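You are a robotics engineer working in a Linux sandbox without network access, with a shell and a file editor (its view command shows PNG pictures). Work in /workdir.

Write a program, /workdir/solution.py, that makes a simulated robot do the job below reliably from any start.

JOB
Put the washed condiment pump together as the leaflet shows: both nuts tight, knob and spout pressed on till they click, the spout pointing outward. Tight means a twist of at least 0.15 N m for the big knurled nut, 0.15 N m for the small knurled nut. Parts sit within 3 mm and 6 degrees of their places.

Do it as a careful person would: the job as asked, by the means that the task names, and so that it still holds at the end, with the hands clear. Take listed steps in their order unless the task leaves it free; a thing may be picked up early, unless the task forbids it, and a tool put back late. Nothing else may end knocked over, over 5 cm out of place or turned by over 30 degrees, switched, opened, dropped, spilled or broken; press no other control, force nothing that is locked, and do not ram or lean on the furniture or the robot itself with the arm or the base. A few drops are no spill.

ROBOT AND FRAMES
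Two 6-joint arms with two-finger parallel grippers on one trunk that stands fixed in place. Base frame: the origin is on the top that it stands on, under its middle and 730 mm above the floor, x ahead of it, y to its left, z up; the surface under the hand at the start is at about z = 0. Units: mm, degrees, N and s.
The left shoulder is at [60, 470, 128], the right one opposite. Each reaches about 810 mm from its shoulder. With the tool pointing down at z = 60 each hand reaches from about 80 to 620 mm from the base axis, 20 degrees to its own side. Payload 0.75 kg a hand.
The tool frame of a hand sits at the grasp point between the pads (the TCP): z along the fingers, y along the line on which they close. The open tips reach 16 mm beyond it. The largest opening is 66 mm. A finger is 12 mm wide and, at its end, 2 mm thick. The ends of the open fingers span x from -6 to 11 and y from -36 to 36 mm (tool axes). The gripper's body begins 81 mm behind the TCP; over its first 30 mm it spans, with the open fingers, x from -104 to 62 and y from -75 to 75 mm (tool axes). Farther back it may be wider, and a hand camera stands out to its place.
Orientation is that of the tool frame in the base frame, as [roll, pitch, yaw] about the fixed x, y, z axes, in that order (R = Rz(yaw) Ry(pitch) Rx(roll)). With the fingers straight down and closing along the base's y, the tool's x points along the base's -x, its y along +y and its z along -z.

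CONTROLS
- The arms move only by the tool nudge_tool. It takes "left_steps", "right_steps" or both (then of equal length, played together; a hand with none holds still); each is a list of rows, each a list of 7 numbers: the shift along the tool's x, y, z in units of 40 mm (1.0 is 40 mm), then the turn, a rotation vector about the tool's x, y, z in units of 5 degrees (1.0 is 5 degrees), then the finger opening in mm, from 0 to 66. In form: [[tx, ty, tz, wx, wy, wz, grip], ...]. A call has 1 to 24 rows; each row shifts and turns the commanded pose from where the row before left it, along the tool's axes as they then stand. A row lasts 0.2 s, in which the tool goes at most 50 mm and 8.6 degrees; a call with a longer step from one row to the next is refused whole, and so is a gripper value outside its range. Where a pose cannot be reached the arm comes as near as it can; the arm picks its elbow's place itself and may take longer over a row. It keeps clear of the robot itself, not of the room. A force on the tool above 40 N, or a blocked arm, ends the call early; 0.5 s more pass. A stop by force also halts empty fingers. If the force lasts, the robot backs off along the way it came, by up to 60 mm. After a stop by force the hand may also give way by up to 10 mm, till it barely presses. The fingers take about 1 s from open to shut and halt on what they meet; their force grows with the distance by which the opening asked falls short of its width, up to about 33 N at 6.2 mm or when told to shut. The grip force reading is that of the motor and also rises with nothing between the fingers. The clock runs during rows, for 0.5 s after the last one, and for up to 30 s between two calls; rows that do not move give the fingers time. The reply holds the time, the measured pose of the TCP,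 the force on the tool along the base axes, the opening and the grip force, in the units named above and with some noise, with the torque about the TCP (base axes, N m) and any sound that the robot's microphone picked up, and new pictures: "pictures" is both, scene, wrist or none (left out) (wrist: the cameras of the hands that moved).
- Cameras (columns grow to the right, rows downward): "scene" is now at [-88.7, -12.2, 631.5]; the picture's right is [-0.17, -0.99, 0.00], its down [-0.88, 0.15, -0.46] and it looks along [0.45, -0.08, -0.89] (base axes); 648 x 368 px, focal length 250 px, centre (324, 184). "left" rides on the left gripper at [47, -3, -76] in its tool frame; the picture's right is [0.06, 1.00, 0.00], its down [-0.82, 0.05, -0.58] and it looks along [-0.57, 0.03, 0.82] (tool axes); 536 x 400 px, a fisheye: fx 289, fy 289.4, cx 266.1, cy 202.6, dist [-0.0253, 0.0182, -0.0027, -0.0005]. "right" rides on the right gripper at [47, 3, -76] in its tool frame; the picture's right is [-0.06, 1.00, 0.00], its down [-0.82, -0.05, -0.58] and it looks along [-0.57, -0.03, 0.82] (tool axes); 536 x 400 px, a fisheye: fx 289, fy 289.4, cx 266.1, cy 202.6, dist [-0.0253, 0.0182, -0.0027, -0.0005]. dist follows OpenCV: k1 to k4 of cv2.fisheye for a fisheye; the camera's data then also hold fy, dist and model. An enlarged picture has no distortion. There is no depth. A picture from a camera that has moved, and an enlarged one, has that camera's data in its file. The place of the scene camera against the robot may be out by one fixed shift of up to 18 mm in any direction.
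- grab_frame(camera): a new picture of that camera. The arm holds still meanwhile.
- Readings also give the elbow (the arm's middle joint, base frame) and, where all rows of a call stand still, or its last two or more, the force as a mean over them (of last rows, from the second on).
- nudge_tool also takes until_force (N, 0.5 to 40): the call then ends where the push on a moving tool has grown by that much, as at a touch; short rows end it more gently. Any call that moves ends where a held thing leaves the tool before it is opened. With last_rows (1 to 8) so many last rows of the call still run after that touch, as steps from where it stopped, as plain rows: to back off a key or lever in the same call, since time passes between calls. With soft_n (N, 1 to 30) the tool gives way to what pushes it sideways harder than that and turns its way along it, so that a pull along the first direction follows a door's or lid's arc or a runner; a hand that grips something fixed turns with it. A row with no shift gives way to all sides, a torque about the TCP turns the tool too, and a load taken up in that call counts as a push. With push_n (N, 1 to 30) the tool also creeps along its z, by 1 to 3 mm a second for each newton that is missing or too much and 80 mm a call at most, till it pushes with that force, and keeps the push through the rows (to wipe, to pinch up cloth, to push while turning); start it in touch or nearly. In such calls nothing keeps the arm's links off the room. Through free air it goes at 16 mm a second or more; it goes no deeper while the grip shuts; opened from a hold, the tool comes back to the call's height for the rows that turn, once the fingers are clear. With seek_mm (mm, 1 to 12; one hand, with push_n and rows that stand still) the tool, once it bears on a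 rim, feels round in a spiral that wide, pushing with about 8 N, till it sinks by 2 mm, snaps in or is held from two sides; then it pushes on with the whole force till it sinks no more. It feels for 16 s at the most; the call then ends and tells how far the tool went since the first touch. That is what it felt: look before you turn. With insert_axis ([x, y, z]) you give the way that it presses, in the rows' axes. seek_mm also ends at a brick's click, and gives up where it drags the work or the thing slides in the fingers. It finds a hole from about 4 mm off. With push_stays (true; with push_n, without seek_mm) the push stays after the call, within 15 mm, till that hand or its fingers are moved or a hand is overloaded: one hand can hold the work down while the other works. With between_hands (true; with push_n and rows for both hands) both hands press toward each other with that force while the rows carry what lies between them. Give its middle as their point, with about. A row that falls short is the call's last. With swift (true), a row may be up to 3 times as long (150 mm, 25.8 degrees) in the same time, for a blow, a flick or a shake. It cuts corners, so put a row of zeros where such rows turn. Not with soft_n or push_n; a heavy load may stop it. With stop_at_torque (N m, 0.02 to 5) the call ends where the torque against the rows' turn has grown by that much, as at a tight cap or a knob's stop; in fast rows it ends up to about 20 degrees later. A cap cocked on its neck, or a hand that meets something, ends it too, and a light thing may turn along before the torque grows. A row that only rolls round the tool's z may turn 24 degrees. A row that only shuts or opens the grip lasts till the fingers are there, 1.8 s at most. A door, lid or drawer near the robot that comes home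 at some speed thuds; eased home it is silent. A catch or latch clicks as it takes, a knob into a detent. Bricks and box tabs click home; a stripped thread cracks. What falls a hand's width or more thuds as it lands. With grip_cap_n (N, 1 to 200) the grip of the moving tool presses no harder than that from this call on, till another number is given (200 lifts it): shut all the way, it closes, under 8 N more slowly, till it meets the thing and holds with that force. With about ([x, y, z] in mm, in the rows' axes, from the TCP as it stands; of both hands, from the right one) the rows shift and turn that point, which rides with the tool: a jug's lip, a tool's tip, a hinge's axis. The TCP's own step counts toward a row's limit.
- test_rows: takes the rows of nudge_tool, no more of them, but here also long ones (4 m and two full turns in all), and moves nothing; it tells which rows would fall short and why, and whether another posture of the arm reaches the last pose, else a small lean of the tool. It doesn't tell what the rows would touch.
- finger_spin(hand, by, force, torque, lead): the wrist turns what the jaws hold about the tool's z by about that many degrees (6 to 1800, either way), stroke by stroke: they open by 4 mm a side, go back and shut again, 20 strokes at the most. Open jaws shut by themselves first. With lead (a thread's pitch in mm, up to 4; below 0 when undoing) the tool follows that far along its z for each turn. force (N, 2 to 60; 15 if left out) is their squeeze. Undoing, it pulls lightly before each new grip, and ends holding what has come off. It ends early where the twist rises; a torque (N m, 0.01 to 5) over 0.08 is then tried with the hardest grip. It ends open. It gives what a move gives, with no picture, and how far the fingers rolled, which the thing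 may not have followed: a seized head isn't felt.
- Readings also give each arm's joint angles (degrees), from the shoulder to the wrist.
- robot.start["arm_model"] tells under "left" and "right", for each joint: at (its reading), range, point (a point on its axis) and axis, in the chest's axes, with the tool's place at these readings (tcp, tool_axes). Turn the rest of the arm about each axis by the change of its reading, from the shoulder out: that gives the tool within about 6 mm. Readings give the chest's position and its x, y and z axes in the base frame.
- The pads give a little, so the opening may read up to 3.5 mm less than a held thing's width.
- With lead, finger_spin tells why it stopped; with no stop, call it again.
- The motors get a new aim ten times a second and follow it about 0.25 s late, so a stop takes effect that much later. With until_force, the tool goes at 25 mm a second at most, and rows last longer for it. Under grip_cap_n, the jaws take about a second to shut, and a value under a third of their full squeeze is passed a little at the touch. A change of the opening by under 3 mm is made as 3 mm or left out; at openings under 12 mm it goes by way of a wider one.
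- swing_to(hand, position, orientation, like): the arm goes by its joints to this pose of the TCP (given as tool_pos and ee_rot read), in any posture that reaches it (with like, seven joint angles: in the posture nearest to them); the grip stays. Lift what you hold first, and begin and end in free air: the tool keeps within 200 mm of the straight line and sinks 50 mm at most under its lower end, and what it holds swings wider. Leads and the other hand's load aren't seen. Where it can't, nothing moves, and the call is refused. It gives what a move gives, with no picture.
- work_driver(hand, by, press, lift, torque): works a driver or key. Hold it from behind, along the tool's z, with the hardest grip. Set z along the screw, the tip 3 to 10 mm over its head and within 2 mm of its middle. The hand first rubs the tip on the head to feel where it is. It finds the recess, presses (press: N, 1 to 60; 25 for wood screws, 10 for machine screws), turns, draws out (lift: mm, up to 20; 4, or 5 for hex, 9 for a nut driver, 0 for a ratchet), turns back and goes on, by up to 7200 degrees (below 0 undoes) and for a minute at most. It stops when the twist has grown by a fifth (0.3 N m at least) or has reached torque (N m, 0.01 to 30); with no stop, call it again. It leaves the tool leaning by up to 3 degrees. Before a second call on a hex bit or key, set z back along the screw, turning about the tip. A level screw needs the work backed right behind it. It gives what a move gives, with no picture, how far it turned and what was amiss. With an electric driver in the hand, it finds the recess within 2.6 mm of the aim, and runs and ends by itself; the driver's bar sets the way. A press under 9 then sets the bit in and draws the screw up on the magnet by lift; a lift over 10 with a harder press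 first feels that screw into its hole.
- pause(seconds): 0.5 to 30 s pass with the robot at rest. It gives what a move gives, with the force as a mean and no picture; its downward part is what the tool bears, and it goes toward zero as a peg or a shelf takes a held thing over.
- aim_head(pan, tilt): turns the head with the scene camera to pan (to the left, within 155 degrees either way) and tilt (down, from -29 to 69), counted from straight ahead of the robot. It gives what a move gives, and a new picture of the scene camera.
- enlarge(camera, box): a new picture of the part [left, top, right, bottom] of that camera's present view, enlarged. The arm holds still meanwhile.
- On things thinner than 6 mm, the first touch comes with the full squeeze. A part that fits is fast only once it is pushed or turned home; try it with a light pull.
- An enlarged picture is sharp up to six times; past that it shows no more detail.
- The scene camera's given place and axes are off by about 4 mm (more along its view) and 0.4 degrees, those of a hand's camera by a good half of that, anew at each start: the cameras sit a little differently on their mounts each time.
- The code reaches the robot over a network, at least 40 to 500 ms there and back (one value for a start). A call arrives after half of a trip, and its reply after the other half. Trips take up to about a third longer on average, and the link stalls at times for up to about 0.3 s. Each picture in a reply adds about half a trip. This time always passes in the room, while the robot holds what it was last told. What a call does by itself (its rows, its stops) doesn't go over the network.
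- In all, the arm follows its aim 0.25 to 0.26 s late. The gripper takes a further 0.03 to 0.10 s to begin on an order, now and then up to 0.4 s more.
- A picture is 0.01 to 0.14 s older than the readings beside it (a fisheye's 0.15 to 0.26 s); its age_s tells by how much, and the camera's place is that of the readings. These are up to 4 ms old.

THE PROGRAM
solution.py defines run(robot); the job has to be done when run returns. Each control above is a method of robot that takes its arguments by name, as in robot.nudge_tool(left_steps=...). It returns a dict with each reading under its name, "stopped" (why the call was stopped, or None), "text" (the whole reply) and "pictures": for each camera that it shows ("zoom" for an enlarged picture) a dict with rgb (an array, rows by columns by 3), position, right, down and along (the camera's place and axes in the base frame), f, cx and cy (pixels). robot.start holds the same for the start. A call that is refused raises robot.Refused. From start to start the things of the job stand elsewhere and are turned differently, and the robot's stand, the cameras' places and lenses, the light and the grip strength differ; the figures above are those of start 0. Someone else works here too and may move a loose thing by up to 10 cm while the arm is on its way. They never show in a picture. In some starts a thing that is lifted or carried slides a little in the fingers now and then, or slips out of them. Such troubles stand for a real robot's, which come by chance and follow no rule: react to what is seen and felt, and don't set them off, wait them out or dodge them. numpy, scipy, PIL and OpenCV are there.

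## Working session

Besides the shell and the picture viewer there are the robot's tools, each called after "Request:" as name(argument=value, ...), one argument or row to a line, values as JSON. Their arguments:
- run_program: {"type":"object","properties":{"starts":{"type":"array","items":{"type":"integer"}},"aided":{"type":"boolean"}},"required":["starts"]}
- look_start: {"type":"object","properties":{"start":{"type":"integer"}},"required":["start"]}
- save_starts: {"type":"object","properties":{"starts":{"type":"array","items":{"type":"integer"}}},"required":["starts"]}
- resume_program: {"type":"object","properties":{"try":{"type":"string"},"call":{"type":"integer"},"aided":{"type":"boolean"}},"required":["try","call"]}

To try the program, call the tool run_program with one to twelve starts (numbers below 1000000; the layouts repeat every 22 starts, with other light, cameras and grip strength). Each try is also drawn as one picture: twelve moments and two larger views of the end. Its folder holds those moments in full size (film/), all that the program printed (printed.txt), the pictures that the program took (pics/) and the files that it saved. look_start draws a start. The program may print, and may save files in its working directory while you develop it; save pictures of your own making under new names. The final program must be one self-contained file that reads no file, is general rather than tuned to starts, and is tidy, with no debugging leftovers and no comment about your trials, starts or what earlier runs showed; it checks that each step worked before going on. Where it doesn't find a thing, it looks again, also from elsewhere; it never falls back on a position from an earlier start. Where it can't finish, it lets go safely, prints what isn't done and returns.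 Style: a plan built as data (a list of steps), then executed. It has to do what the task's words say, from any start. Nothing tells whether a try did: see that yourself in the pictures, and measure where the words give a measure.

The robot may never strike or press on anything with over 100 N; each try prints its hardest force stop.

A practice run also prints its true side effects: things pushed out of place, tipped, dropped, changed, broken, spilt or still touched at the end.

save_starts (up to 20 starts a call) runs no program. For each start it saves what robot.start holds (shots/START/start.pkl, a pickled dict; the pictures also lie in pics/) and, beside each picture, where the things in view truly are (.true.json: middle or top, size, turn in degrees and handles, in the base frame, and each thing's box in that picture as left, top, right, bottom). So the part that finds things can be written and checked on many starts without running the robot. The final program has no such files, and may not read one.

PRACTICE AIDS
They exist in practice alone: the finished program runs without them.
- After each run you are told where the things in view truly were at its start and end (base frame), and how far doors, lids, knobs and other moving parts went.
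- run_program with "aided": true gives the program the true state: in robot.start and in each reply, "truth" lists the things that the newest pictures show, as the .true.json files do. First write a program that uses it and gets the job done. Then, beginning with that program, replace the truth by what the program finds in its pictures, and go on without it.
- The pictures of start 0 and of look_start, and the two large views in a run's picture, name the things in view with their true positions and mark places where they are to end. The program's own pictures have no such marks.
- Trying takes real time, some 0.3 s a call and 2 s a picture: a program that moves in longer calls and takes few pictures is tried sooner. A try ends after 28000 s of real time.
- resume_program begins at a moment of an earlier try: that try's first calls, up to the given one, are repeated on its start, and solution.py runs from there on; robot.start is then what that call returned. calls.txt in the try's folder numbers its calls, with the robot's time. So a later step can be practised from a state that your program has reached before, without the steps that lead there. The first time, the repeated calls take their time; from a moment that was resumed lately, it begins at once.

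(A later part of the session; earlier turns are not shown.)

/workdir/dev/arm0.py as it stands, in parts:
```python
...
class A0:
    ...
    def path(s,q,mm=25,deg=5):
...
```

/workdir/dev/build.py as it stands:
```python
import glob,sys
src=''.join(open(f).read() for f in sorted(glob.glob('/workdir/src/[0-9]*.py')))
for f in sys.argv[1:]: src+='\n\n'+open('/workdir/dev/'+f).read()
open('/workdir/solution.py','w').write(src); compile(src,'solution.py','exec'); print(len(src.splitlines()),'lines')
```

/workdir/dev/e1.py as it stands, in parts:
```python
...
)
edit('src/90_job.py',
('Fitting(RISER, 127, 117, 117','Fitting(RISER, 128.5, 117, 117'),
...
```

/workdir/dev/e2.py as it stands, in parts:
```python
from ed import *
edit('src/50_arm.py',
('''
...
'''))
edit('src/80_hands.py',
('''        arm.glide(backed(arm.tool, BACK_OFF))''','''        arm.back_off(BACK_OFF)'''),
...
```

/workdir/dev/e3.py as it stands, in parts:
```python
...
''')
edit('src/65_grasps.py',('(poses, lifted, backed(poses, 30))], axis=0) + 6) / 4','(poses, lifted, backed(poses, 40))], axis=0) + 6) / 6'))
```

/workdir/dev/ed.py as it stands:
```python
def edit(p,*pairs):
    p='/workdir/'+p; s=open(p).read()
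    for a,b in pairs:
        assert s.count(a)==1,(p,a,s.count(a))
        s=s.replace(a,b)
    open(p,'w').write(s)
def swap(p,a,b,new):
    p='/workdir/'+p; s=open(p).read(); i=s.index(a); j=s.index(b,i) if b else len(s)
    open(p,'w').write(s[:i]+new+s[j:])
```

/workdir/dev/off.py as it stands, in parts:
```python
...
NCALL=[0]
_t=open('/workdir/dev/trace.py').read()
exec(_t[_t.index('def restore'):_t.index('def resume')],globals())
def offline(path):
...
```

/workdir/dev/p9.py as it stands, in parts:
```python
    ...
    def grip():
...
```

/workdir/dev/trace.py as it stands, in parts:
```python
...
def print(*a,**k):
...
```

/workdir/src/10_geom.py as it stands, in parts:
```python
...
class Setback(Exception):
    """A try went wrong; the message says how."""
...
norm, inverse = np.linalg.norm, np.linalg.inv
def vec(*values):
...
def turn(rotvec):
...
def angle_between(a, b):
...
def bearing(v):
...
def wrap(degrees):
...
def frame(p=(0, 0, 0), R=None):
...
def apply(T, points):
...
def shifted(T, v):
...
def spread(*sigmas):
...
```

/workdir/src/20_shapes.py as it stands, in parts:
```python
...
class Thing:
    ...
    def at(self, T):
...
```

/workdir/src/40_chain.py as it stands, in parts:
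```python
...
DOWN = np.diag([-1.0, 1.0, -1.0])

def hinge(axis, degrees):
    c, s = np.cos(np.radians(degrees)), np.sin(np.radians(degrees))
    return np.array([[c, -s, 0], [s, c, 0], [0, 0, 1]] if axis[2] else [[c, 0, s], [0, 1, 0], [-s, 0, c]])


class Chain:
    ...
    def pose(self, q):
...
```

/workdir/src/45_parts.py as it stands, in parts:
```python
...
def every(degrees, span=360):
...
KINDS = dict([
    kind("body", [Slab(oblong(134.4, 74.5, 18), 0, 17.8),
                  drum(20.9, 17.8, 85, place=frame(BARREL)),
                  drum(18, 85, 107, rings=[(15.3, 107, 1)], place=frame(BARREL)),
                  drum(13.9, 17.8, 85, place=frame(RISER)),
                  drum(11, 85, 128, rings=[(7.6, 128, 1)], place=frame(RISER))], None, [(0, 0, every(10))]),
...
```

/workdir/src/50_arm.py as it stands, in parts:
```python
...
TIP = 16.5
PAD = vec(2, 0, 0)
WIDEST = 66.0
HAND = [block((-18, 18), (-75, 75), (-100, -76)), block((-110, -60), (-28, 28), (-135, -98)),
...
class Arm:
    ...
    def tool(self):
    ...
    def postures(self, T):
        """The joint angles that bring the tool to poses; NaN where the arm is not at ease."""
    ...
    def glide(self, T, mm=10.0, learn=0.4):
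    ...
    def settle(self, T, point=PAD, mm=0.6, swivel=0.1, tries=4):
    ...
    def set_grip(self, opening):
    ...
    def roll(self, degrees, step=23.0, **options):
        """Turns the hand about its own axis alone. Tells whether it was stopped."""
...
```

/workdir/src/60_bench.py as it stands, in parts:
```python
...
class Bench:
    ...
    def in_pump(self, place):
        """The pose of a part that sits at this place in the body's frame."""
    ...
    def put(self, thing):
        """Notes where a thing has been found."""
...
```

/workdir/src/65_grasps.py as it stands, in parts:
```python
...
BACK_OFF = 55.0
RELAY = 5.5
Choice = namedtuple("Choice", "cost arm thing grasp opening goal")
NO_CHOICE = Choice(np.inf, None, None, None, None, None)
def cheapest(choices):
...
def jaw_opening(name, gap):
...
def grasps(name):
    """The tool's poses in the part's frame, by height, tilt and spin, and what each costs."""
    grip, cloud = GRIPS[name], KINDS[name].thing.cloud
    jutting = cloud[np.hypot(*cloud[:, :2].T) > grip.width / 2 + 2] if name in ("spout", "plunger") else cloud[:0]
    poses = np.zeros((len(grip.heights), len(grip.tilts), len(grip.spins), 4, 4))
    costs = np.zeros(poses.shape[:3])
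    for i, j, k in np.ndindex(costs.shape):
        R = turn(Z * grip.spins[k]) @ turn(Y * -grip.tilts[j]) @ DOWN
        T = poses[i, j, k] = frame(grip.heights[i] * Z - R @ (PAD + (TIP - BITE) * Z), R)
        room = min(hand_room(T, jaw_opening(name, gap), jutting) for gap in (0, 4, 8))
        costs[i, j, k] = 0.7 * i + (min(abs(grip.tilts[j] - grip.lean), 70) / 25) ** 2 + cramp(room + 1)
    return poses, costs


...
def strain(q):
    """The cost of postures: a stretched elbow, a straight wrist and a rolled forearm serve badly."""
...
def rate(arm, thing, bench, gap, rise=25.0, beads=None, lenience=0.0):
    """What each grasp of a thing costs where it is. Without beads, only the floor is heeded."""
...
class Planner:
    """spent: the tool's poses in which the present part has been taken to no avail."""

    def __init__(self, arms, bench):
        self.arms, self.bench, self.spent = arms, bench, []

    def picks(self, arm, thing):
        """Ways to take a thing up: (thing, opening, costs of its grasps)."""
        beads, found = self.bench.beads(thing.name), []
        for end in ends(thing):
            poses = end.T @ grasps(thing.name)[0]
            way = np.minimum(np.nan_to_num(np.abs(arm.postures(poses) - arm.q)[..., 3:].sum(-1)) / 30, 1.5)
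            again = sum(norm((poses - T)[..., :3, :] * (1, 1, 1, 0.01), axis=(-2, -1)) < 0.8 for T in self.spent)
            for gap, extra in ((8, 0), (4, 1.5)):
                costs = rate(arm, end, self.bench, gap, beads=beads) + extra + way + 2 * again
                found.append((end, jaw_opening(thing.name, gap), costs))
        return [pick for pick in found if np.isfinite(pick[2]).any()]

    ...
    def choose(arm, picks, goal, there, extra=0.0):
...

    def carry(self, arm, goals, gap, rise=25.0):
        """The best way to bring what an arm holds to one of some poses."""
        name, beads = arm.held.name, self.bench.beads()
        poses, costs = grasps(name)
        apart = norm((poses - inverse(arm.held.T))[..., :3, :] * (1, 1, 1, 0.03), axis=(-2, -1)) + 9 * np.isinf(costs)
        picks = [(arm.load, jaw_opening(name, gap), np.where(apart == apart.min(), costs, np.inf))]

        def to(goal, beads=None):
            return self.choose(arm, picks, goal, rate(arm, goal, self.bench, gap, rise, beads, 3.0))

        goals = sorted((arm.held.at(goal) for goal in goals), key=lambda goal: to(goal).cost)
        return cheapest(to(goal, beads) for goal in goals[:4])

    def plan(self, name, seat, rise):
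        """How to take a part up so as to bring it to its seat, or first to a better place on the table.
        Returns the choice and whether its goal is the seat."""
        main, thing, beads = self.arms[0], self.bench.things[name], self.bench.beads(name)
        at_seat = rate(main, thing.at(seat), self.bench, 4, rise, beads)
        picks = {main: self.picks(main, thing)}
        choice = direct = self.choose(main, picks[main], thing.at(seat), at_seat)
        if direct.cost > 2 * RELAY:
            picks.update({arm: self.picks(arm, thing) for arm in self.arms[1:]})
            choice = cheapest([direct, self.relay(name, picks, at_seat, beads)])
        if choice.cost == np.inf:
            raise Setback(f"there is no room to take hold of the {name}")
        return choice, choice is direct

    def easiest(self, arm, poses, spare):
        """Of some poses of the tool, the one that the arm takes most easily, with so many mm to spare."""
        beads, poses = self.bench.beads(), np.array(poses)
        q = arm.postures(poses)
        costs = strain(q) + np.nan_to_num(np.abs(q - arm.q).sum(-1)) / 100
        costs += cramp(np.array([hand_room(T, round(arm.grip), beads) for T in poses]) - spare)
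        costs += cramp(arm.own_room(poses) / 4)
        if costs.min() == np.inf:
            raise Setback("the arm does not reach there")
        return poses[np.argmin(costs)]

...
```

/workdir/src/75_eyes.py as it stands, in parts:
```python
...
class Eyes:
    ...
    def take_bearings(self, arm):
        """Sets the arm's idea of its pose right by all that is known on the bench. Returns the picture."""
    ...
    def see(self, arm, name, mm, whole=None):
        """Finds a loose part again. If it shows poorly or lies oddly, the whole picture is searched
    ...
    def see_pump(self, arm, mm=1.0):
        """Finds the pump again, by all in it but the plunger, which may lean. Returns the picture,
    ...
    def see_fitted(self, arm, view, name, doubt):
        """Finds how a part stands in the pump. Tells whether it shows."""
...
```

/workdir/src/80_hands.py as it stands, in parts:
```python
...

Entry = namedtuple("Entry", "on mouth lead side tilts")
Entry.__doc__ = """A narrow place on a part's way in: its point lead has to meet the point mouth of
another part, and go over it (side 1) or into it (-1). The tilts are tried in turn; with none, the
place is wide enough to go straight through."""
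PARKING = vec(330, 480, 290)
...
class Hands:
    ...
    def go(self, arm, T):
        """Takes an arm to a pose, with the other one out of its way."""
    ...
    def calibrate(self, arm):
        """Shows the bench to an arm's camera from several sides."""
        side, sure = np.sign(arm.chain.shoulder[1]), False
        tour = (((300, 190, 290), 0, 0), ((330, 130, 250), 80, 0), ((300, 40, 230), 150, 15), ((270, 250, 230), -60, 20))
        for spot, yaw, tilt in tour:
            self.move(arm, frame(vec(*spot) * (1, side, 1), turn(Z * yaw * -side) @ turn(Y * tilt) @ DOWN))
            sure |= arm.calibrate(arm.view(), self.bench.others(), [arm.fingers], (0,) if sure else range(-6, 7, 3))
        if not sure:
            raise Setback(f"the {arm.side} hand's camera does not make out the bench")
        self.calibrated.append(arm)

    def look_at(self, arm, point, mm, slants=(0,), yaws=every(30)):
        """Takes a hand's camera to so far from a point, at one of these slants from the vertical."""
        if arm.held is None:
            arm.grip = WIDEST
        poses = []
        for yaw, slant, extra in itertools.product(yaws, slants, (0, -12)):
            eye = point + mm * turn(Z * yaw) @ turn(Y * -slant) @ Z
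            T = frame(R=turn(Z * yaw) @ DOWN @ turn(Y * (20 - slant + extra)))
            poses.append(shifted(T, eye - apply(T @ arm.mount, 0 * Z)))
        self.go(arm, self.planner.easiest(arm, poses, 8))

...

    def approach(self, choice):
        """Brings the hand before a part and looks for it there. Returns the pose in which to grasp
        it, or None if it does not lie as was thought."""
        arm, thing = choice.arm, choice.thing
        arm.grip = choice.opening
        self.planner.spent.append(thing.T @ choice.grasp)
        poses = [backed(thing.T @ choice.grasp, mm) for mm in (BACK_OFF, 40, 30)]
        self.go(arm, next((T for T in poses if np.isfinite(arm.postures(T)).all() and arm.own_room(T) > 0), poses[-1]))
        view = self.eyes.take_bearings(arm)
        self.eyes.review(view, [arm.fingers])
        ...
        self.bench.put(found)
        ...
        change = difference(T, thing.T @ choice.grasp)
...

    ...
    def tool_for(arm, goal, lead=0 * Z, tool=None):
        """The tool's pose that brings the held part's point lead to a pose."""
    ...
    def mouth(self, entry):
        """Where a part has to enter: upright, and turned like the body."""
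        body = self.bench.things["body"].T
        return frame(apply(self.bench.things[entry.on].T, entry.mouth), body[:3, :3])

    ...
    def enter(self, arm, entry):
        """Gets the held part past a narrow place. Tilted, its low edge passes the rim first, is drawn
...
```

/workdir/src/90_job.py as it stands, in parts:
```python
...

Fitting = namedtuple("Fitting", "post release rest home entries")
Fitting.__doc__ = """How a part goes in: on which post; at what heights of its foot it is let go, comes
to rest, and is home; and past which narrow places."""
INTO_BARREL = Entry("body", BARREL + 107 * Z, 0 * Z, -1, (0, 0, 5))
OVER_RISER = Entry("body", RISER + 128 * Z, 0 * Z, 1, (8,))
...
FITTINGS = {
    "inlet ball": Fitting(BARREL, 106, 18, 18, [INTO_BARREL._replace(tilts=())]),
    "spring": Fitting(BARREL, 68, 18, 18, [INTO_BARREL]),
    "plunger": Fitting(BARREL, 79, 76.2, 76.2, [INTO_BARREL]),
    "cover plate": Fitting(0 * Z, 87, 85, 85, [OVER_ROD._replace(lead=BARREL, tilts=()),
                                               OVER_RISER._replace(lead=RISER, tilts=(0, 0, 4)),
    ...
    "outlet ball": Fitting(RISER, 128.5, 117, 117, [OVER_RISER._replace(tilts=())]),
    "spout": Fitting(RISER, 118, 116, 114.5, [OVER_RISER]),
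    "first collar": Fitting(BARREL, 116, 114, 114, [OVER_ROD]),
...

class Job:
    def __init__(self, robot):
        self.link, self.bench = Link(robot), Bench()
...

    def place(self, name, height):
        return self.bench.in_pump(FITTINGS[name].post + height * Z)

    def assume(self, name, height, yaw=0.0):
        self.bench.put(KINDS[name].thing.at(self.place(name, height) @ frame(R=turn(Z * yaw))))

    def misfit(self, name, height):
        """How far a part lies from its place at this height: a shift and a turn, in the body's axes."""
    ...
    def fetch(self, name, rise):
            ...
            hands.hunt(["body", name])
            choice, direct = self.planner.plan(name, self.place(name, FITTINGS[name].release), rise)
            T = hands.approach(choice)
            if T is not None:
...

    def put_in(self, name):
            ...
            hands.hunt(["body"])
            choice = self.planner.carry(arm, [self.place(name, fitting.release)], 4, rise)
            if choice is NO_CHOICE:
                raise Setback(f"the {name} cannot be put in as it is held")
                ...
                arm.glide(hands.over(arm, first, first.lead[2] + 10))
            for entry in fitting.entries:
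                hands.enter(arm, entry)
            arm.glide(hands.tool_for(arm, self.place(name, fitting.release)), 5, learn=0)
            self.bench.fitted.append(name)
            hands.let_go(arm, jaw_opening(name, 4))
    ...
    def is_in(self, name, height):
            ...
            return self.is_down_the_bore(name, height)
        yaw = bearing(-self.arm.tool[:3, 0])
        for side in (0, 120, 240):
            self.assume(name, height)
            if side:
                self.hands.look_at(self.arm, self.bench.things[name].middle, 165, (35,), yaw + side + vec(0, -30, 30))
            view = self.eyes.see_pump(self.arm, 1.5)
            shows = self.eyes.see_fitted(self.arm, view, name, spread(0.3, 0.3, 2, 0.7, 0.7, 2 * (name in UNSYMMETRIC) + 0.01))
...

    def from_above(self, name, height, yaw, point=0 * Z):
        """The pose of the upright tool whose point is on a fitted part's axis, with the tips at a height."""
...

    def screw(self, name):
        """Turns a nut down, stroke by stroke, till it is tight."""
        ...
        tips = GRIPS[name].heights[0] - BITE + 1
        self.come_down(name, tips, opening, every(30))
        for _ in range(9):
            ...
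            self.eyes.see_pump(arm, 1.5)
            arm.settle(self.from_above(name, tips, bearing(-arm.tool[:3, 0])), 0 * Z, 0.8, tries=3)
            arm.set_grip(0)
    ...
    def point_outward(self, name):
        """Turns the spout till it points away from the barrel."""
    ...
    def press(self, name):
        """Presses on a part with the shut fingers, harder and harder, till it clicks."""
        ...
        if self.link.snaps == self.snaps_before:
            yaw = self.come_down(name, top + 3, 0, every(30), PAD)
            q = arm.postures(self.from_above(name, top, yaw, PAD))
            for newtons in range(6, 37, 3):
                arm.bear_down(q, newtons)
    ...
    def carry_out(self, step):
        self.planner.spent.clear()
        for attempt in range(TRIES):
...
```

```bash
cd /workdir; cat > /tmp/e.py <<'E'
import sys; sys.path.insert(0,'/workdir/dev')
from ed import *
edit('src/40_chain.py',("""def hinge(axis, degrees):""",'''def pointing(yaw, tilt=0.0):
    """The rotation of a tool that points down, tilted by so much toward the heading yaw."""
    return turn(Z * yaw) @ turn(Y * -tilt) @ DOWN


def hinge(axis, degrees):'''))
edit('src/65_grasps.py',
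("R = turn(Z * grip.spins[k]) @ turn(Y * -grip.tilts[j]) @ DOWN","R = pointing(grip.spins[k], grip.tilts[j])"),
('''    """spent: the tool's poses in which the present part has been taken to no avail."""

    def __init__(self, arms, bench):
        self.arms, self.bench, self.spent = arms, bench, []
''','''    """spent: the tool's poses in which the present part has been taken to no avail. lenience: by how
    many mm the room that the hand wants round it has been cut, for want of any other way."""

    def __init__(self, arms, bench):
        self.arms, self.bench = arms, bench
        self.start_afresh()

    def start_afresh(self):
        self.spent, self.lenience = [], 0.0
'''),
("""            for gap, extra in ((8, 0), (4, 1.5)):
                costs = rate(arm, end, self.bench, gap, beads=beads) + extra + way + 2 * again
""","""            for gap, extra in ((8, 0), (4, 1.5), (2, 3))[:2 + bool(self.lenience)]:
                costs = rate(arm, end, self.bench, gap, 25, beads, self.lenience) + extra + way + 4 * again
"""),
('''    def carry(self, arm, goals, gap, rise=25.0):
        """The best way to bring what an arm holds to one of some poses."""''','''    def carry(self, arm, goals, gap, rise=25.0, fee=0.0):
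        """The best way to bring what an arm holds to one of some poses, each dearer than the last by a fee."""'''),
('''        def to(goal, beads=None):
            return self.choose(arm, picks, goal, rate(arm, goal, self.bench, gap, rise, beads, 3.0))

        goals = sorted((arm.held.at(goal) for goal in goals), key=lambda goal: to(goal).cost)
        return cheapest(to(goal, beads) for goal in goals[:4])

    def plan(self, name, seat, rise):
        """How to take a part up so as to bring it to its seat, or first to a better place on the table.
        Returns the choice and whether its goal is the seat."""
        main, thing, beads = self.arms[0], self.bench.things[name], self.bench.beads(name)
        at_seat = rate(main, thing.at(seat), self.bench, 4, rise, beads)
        picks = {main: self.picks(main, thing)}
        choice = direct = self.choose(main, picks[main], thing.at(seat), at_seat)
''','''        def to(k, beads=None):
            goal = arm.held.at(goals[k])
            return self.choose(arm, picks, goal, rate(arm, goal, self.bench, gap, rise, beads, 3.0), k * fee)

        return cheapest(to(k, beads) for k in sorted(range(len(goals)), key=lambda k: to(k).cost)[:4])

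    def plan(self, name, seats, rise):
        """How to take a part up so as to bring it to one of its seats, or first to a better place on
        the table. Returns the choice and whether its goal is a seat."""
        main, thing, beads = self.arms[0], self.bench.things[name], self.bench.beads(name)
        at_seat = np.min([rate(main, thing.at(seat), self.bench, 4, rise, beads, self.lenience) + k * SEAT_FEE
                          for k, seat in enumerate(seats)], axis=0)
        picks = {main: self.picks(main, thing)}
        choice = direct = self.choose(main, picks[main], thing.at(seats[0]), at_seat)
'''),
('''        if choice.cost == np.inf:
            raise Setback(f"there is no room to take hold of the {name}")
        return choice, choice is direct

    def easiest(self, arm, poses, spare):
        """Of some poses of the tool, the one that the arm takes most easily, with so many mm to spare."""
        beads, poses = self.bench.beads(), np.array(poses)
        q = arm.postures(poses)
        costs = strain(q) + np.nan_to_num(np.abs(q - arm.q).sum(-1)) / 100
''','''        return choice, choice is direct

    def easiest(self, arm, poses, spare, rise=0.0, fees=0.0):
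        """Which of some poses the arm takes most easily, with so many mm to spare, and rises from."""
        beads, poses = self.bench.beads(), np.array(poses)
        q = arm.postures(poses)
        costs = np.maximum(strain(q), strain(arm.postures(frame(rise * Z) @ poses))) + fees
        costs += np.nan_to_num(np.abs(q - arm.q).sum(-1)) / 100
'''),
("        return poses[np.argmin(costs)]","        return np.argmin(costs)"),
("RELAY = 5.5\n","RELAY, SEAT_FEE = 5.5, 0.5\n"))
edit('src/80_hands.py',
('''Entry = namedtuple("Entry", "on mouth lead side tilts")''','''Entry = namedtuple("Entry", "on mouth lead side tilts yaw", defaults=[0])'''),
('''another part, and go over it (side 1) or into it (-1). The tilts are tried in turn; with none, the
place is wide enough to go straight through."""''','''another part, and go over it (side 1) or into it (-1). The tilts are tried in turn; with none, the
place is wide enough to go straight through. The part is turned by yaw against the body."""'''),
("turn(Z * yaw * -side) @ turn(Y * tilt) @ DOWN))","pointing(yaw * -side, -tilt)))"),
("T = frame(R=turn(Z * yaw) @ DOWN @ turn(Y * (20 - slant + extra)))","T = frame(R=pointing(yaw, slant - extra - 20))"),
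("self.go(arm, self.planner.easiest(arm, poses, 8))","self.go(arm, poses[self.planner.easiest(arm, poses, 8)])"),
('''    def approach(self, choice):''','''    def inspect(self, name):
        """Has the nearer hand take a close look at a loose part."""
        middle = self.bench.things[name].middle
        arm = min(self.arms, key=lambda arm: norm(arm.chain.shoulder - middle))
        self.look_at(arm, middle, 180, (0, 15, 30))
        self.eyes.see(arm, name, 3.0, self.eyes.take_bearings(arm))

    def approach(self, choice):'''),
('''        """Where a part has to enter: upright, and turned like the body."""
        body = self.bench.things["body"].T
        return frame(apply(self.bench.things[entry.on].T, entry.mouth), body[:3, :3])''','''        """Where and how turned a part has to enter."""
        body = self.bench.things["body"].T
        return frame(apply(self.bench.things[entry.on].T, entry.mouth), body[:3, :3] @ turn(Z * entry.yaw))'''))
edit('src/90_job.py',
('''"post release rest home entries")''','''"post release rest home entries yaws", defaults=[(0,)])'''),
('''to rest, and is home; and past which narrow places."""''','''to rest, and is home; past which narrow places; and how it may be turned then, the best way first."""'''),
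('''116, 114.5, [OVER_RISER]),''','''116, 114.5, [OVER_RISER], (0, 40, -40, 80, -80, 120, -120)),'''),
('''class Job:
''','''def stance(yaw, tilt=0.0, point=0 * Z):
    """The pose of a tool that has a point between its finger tips at the origin."""
    return frame(R=pointing(yaw, tilt)) @ frame(-point - TIP * Z)


class Job:
'''),
('''    def place(self, name, height):
        return self.bench.in_pump(FITTINGS[name].post + height * Z)

    def assume(self, name, height, yaw=0.0):
        self.bench.put(KINDS[name].thing.at(self.place(name, height) @ frame(R=turn(Z * yaw))))
''','''    def place(self, name, height, yaw=0.0):
        return self.bench.in_pump(FITTINGS[name].post + height * Z) @ frame(R=turn(Z * yaw))

    def seats(self, name):
        """The poses in which a part may be let go."""
        return [self.place(name, FITTINGS[name].release, yaw) for yaw in FITTINGS[name].yaws]

    def yaw_of(self, name, T):
        """Which of the ways that a part may be turned comes nearest to a pose."""
        yaw = bearing(T[:3, 0]) - bearing(self.bench.things["body"].T[:3, 0])
        return min(FITTINGS[name].yaws, key=lambda allowed: abs(wrap(allowed - yaw)))

    def assume(self, name, height, yaw=0.0):
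        self.bench.put(KINDS[name].thing.at(self.place(name, height, yaw)))
'''),
('''            choice, direct = self.planner.plan(name, self.place(name, FITTINGS[name].release), rise)
''','''            choice, direct = self.planner.plan(name, self.seats(name), rise)
            if choice is NO_CHOICE:
                self.planner.lenience = min(self.planner.lenience + 1, 4)
                hands.inspect(name)
                raise Setback(f"there is little room to take hold of the {name}")
'''),
('''            choice = self.planner.carry(arm, [self.place(name, fitting.release)], 4, rise)
''','''            choice = self.planner.carry(arm, self.seats(name), 4, rise, SEAT_FEE)
'''),
('''            for entry in fitting.entries:
                hands.enter(arm, entry)
            arm.glide(hands.tool_for(arm, self.place(name, fitting.release)), 5, learn=0)
''','''            yaw = self.yaw_of(name, choice.goal)
            for entry in fitting.entries:
                hands.enter(arm, entry._replace(yaw=yaw))
            arm.glide(hands.tool_for(arm, self.place(name, fitting.release, yaw)), 5, learn=0)
'''),
('''        yaw = bearing(-self.arm.tool[:3, 0])
        for side in (0, 120, 240):
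            self.assume(name, height)
            if side:
                self.hands.look_at(self.arm, self.bench.things[name].middle, 165, (35,), yaw + side + vec(0, -30, 30))
''','''        front, yaw = bearing(-self.arm.tool[:3, 0]), self.yaw_of(name, self.bench.things[name].T)
        for side in (0, 120, 240):
            self.assume(name, height, yaw)
            if side:
                self.hands.look_at(self.arm, self.bench.things[name].middle, 165, (35,), front + side + vec(0, -30, 30))
'''),
("self.planner.spent.clear()","self.planner.start_afresh()"))
swap('src/90_job.py','    def from_above(','    def screw(','''    def on(self, name, height, T):
        """A stance of the tool, taken on a fitted part's axis at a height."""
        return shifted(T, apply(self.bench.things[name].T, height * Z))

    def come_down(self, name, height, opening, stances):
        """Takes the tool down to a fitted part in the easiest of some stances, and returns that."""
        arm, rise = self.arm, KINDS[name].thing.cloud[:, 2].max() + 15 - height
        arm.grip = opening
        fees = [angle_between(T[:3, 2], -Z) / 4 for T in stances]
        T = stances[self.planner.easiest(arm, [self.on(name, height, T) for T in stances], -6, max(rise, 35), fees)]
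        self.hands.go(arm, self.on(name, height + rise, T))
        self.eyes.take_bearings(arm)
        self.eyes.see_pump(arm)
        arm.glide(self.on(name, height + 3, T))
        arm.settle(self.on(name, height, T), inverse(T)[:3, 3], 1.0, tries=3)
        return T

''')
edit('src/90_job.py',
("self.come_down(name, tips, opening, every(30))","self.come_down(name, tips, opening, [stance(yaw) for yaw in every(30)])"),
("self.from_above(name, tips, bearing(-arm.tool[:3, 0])), 0 * Z","self.on(name, tips, stance(bearing(-arm.tool[:3, 0]))), 0 * Z"),
('''            yaw = self.come_down(name, top + 3, 0, every(30), PAD)
            q = arm.postures(self.from_above(name, top, yaw, PAD))
''','''            stances = [stance(yaw, tilt, EDGE if tilt else PAD) for yaw in every(30) for tilt in (0, 15, 30)]
            q = arm.postures(self.on(name, top, self.come_down(name, top + 3, 0, stances)))
'''))
edit('src/50_arm.py',("PAD = vec(2, 0, 0)\n","PAD, EDGE = vec(2, 0, 0), vec(8.5, 0, 0)\n"))
E
python /tmp/e.py; grep -n "def point_outward" -A22 src/90_job.py; cat src/10_geom.py | sed -n 1,110p
```

```text
206:    def point_outward(self, name):
207-        """Turns the spout till it points away from the barrel."""
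208-        arm, rest = self.arm, FITTINGS[name].rest
209-        for near_enough in (1.5, 1.5, 2, 2.5, 3):
210-            yaws = bearing(self.bench.things["body"].T[:3, 0]) + vec(0, 180)
211-            self.hands.look_at(arm, apply(self.bench.things[name].T, (20, 0, 30)), 150, (10,), yaws)
212-            if not self.eyes.see_fitted(arm, self.eyes.see_pump(arm), name, spread(0.2, 0.2, 0.5, 0.3, 0.3, 2)):
213-                raise Setback(f"the {name} does not show")
214-            astray = self.misfit(name, rest)[5]
215-            self.assume(name, rest, astray)
216-            if abs(astray) < near_enough:
217-                return
218-            self.come_down(name, 18, jaw_opening(name, 6), yaws + astray)
219-            arm.set_grip(0)
220-            arm.roll(astray, 1.5)
221-            arm.set_grip(jaw_opening(name, 6))
222-            self.assume(name, rest)
223-            arm.glide(shifted(arm.tool, 35 * Z))
224-        raise Setback(f"the {name} does not stay pointing outward")
225-
226-    def press(self, name):
227-        """Presses on a part with the shut fingers, harder and harder, till it clicks."""
228-        arm, fitting = self.arm, FITTINGS[name]
import contextlib
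import copy
import functools
import itertools
from collections import namedtuple

import cv2
import numpy as np
from scipy import ndimage
from scipy.linalg import block_diag
from scipy.spatial import ConvexHull, cKDTree
from scipy.spatial.transform import Rotation


class Setback(Exception):
    """A try went wrong; the message says how."""


class Impasse(Exception):
    """The job cannot go on; the message says why."""


# ---------------------------------------------------------------------------
# Geometry. Lengths are in mm, angles in degrees, poses are 4 x 4 matrices.
# ---------------------------------------------------------------------------

X, Y, Z = np.eye(3)
norm, inverse = np.linalg.norm, np.linalg.inv


def vec(*values):
    return np.array(values, float)


def unit(v):
    return v / np.maximum(norm(v, axis=-1, keepdims=True), 1e-12)


def turn(rotvec):
    return Rotation.from_rotvec(np.radians(rotvec)).as_matrix()


def rotvec_of(R):
    return np.degrees(Rotation.from_matrix(R).as_rotvec())


def angle_between(a, b):
    return np.degrees(np.arctan2(norm(np.cross(a, b)), np.dot(a, b)))


def turn_onto(a, b):
    """The shortest rotation that takes direction a to direction b."""
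    return turn(unit(np.cross(a, b)) * angle_between(a, b))


def heading(degrees):
    return vec(np.cos(np.radians(degrees)), np.sin(np.radians(degrees)), 0)


def bearing(v):
    return np.degrees(np.arctan2(v[1], v[0]))


def wrap(degrees):
    return (degrees + 180) % 360 - 180


def frame(p=(0, 0, 0), R=None):
    T = np.eye(4)
    T[:3, 3] = p
    if R is not None:
        T[:3, :3] = R
    return T


def apply(T, points):
    return np.asarray(points, float) @ T[:3, :3].T + T[:3, 3]


def shifted(T, v):
    return frame(T[:3, 3] + v, T[:3, :3])


def about(pivot, R):
    """The motion that turns space by R round a point."""
    return frame(pivot - R @ pivot, R)


def motion(x, pivot):
    """The motion given by a shift x[:3] and a rotation vector x[3:] round a point."""
    return shifted(about(pivot, turn(x[3:])), x[:3])


def difference(A, B):
    """Shift and rotation vector, in base axes, that take pose B to pose A."""
    return np.r_[A[:3, 3] - B[:3, 3], rotvec_of(A[:3, :3] @ B[:3, :3].T)]


def between(A, B, share):
    d = difference(B, A) * share
    return frame(A[:3, 3] + d[:3], turn(d[3:]) @ A[:3, :3])


def spread(*sigmas):
    return np.diag(np.square(np.array(sigmas, float)))
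```

```bash
cd /workdir; cat > /tmp/e.py <<'E'
import sys; sys.path.insert(0,'/workdir/dev')
from ed import *
swap('src/90_job.py','    def point_outward(','    def press(','''    def point_outward(self, name):
        """Turns the spout till it points away from the barrel."""
        arm, rest, opening = self.arm, FITTINGS[name].rest, jaw_opening(name, 6)
        for near_enough in (1.5, 1.5, 1.5, 2, 2.5, 3):
            T = self.bench.things[name].T
            yaws = bearing(T[:3, 0]) + vec(0, 180)
            self.hands.look_at(arm, apply(T, (20, 0, 30)), 150, (10,), np.add.outer(yaws, (0, -20, 20)).ravel())
            if not self.eyes.see_fitted(arm, self.eyes.see_pump(arm), name, spread(0.2, 0.2, 0.5, 0.3, 0.3, 2)):
                raise Setback(f"the {name} does not show")
            astray = self.misfit(name, rest)[5]
            self.assume(name, rest, astray)
            if abs(astray) < near_enough:
                return
            stances = [stance(bearing(self.bench.things[name].T[:3, 0]) + yaw) for yaw in (0, 180)]
            rolls = arm.postures(np.array([self.on(name, 18, T) for T in stances]))[:, 5] + astray
            self.come_down(name, 18, opening, [T for T, roll in zip(stances, rolls) if not abs(roll) > 160])
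            arm.set_grip(0)
            arm.roll(astray, max(1.5, abs(astray) / 20))
            arm.set_grip(opening)
            self.assume(name, rest)
            arm.glide(shifted(arm.tool, 35 * Z))
        raise Setback(f"the {name} does not stay pointing outward")

''')
E
python /tmp/e.py; cd dev; export OMP_NUM_THREADS=1 OPENBLAS_NUM_THREADS=1; cat > t1.py <<'E'
from off import *
def show(J,name):
    t=time.process_time(); f=FITTINGS[name]; rise=J.hands.mouth(f.entries[0])[2,3]+20-f.release
    c,d=J.planner.plan(name,J.seats(name),rise)
    if c is NO_CHOICE: print('  none %.0fs'%(time.process_time()-t)); return c,d
    print('  ',name,'direct' if d else 'relay',c.arm.side,'cost %.1f'%c.cost,'open',c.opening,'tilt',-np.degrees(np.arctan2(c.grasp[2,0],-c.grasp[2,2])).round(),c.arm.postures(c.thing.T@c.grasp).round(0),c.arm.postures(c.goal@c.grasp).round(0) if not d else '',c.goal[:3,3].round(0),'axis %.0f'%angle_between(c.goal[:3,2],Z),'%.0fs'%(time.process_time()-t))
    return c,d
def chain(J,name):
    J.planner.start_afresh()
    for k in range(8):
        c,d=show(J,name)
        if c is NO_CHOICE: J.planner.lenience+=1; continue
        if d:
            J.arm.held=J.bench.things.pop(name).at(inverse(c.grasp)); f=FITTINGS[name]
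            g=J.planner.carry(J.arm,J.seats(name),4,32,SEAT_FEE); print('   seat yaw',J.yaw_of(name,g.goal),'%.1f'%g.cost,J.arm.postures(g.goal@g.grasp).round(0)); return
        J.bench.things[name]=c.thing.at(c.goal)
if __name__=='__main__':
  for p in ['050_start6','050_start7','050_start8','050_start9','050_start11','050_start13','049_start1','049_start2','049_start19']:
    print(p); chain(offline(p+'/state_10.pkl'),'spout')
E
python t1.py
```

```text
050_start6
   spout relay left cost 29.1 open 45 tilt -130.0 [-60.  39.  82. -52.  78. 124.] [-98.   8. 136.  68.  38.  69.] [125. 122.  14.] axis 90 26s
   spout direct right cost 9.8 open 45 tilt 50.0 [ 71.  47.  66.  42.  60. 100.]  [ 323. -167.  118.] axis 0 5s
   seat yaw 40 6.9 [ 33.  -6. 130.  63.  38. -95.]
050_start7
  none 10s
  none 17s
   spout relay left cost 31.3 open 33 tilt -80.0 [-48.  15. 111. -11.  43.   9.] [-80.  30.  87.  -9.  72. 103.] [101.  33.  14.] axis 90 17s
   spout direct right cost 7.8 open 45 tilt 60.0 [73. 40. 75. 28. 73. 59.]  [ 294. -220.  118.] axis 0 5s
   seat yaw 0 6.5 [  16.   -0.  131.   64.   70. -123.]
050_start8
   spout direct right cost 10.3 open 37 tilt 50.0 [ 76.  28. 103. -46.  67. -41.]  [ 419. -179.  118.] axis 0 5s
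   seat yaw 0 6.2 [ 59.  17.  99. -56.  69. 108.]
050_start9
   spout relay left cost 29.6 open 45 tilt 80.0 [-41.  55.  45. -32.  70. -98.] [-76.  38.  73. -14.  65. -69.] [131. -57.  14.] axis 90 17s
   spout direct right cost 8.7 open 45 tilt 50.0 [61. 32. 94. 37. 77. 37.]  [ 368. -101.  118.] axis 0 4s
   seat yaw 0 6.2 [  33.   14.  104.   57.   56. -102.]
050_start11
   spout relay right cost 27.4 open 45 tilt -130.0 [ 87.  20. 120. -61.  63. 130.] [ 95.  17. 121. -26.  77. -26.] [ 118. -215.   14.] axis 90 23s
   spout direct right cost 9.6 open 45 tilt 60.0 [ 51.  -7. 150.  50.  40.  53.]  [ 331. -218.  118.] axis 0 4s
   seat yaw -40 7.1 [  20.   28.   89.   44.  107. -133.]
050_start13
   spout relay left cost 27.3 open 45 tilt 140.0 [-68.  44.  69.  -1. 108.   4.] [-90.  49.  66.  55.  41. -81.] [ 155. -178.   14.] axis 90 23s
   spout direct right cost 10.1 open 45 tilt 60.0 [ 49.   7. 131.  41.  54.  69.]  [ 284. -120.  119.] axis 0 4s
   seat yaw 80 7.8 [ 74.  39.  68. -41. 116. 131.]
049_start1
   spout relay left cost 29.9 open 45 tilt -120.0 [-22.  56.  57. -58.  87. 113.] [ -76.   39.   76.  -32.   53. -104.] [115. -88.  14.] axis 90 22s
   spout direct right cost 9.6 open 45 tilt 60.0 [ 94.   8. 130. -48.  32. -90.]  [ 241. -195.  118.] axis 0 5s
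   seat yaw 0 7.1 [  37.   28.   88.   34.  116. -144.]
049_start2
   spout direct right cost 8.6 open 45 tilt 40.0 [ 84.  52.  54. -34.  96. -86.]  [ 367. -225.  118.] axis 0 4s
   seat yaw -40 4.8 [  28.   32.   68.   22.  115. -152.]
049_start19
   spout direct right cost 15.8 open 45 tilt 100.0 [66. 43. 63.  6. 64. 11.]  [ 335. -229.  118.] axis 0 21s
   seat yaw -80 13.7 [   8.   32.  117.   81.  107. -149.]
```

```bash
cd /workdir; python dev/build.py dbg.py trace.py
```

```text
2589 lines
```

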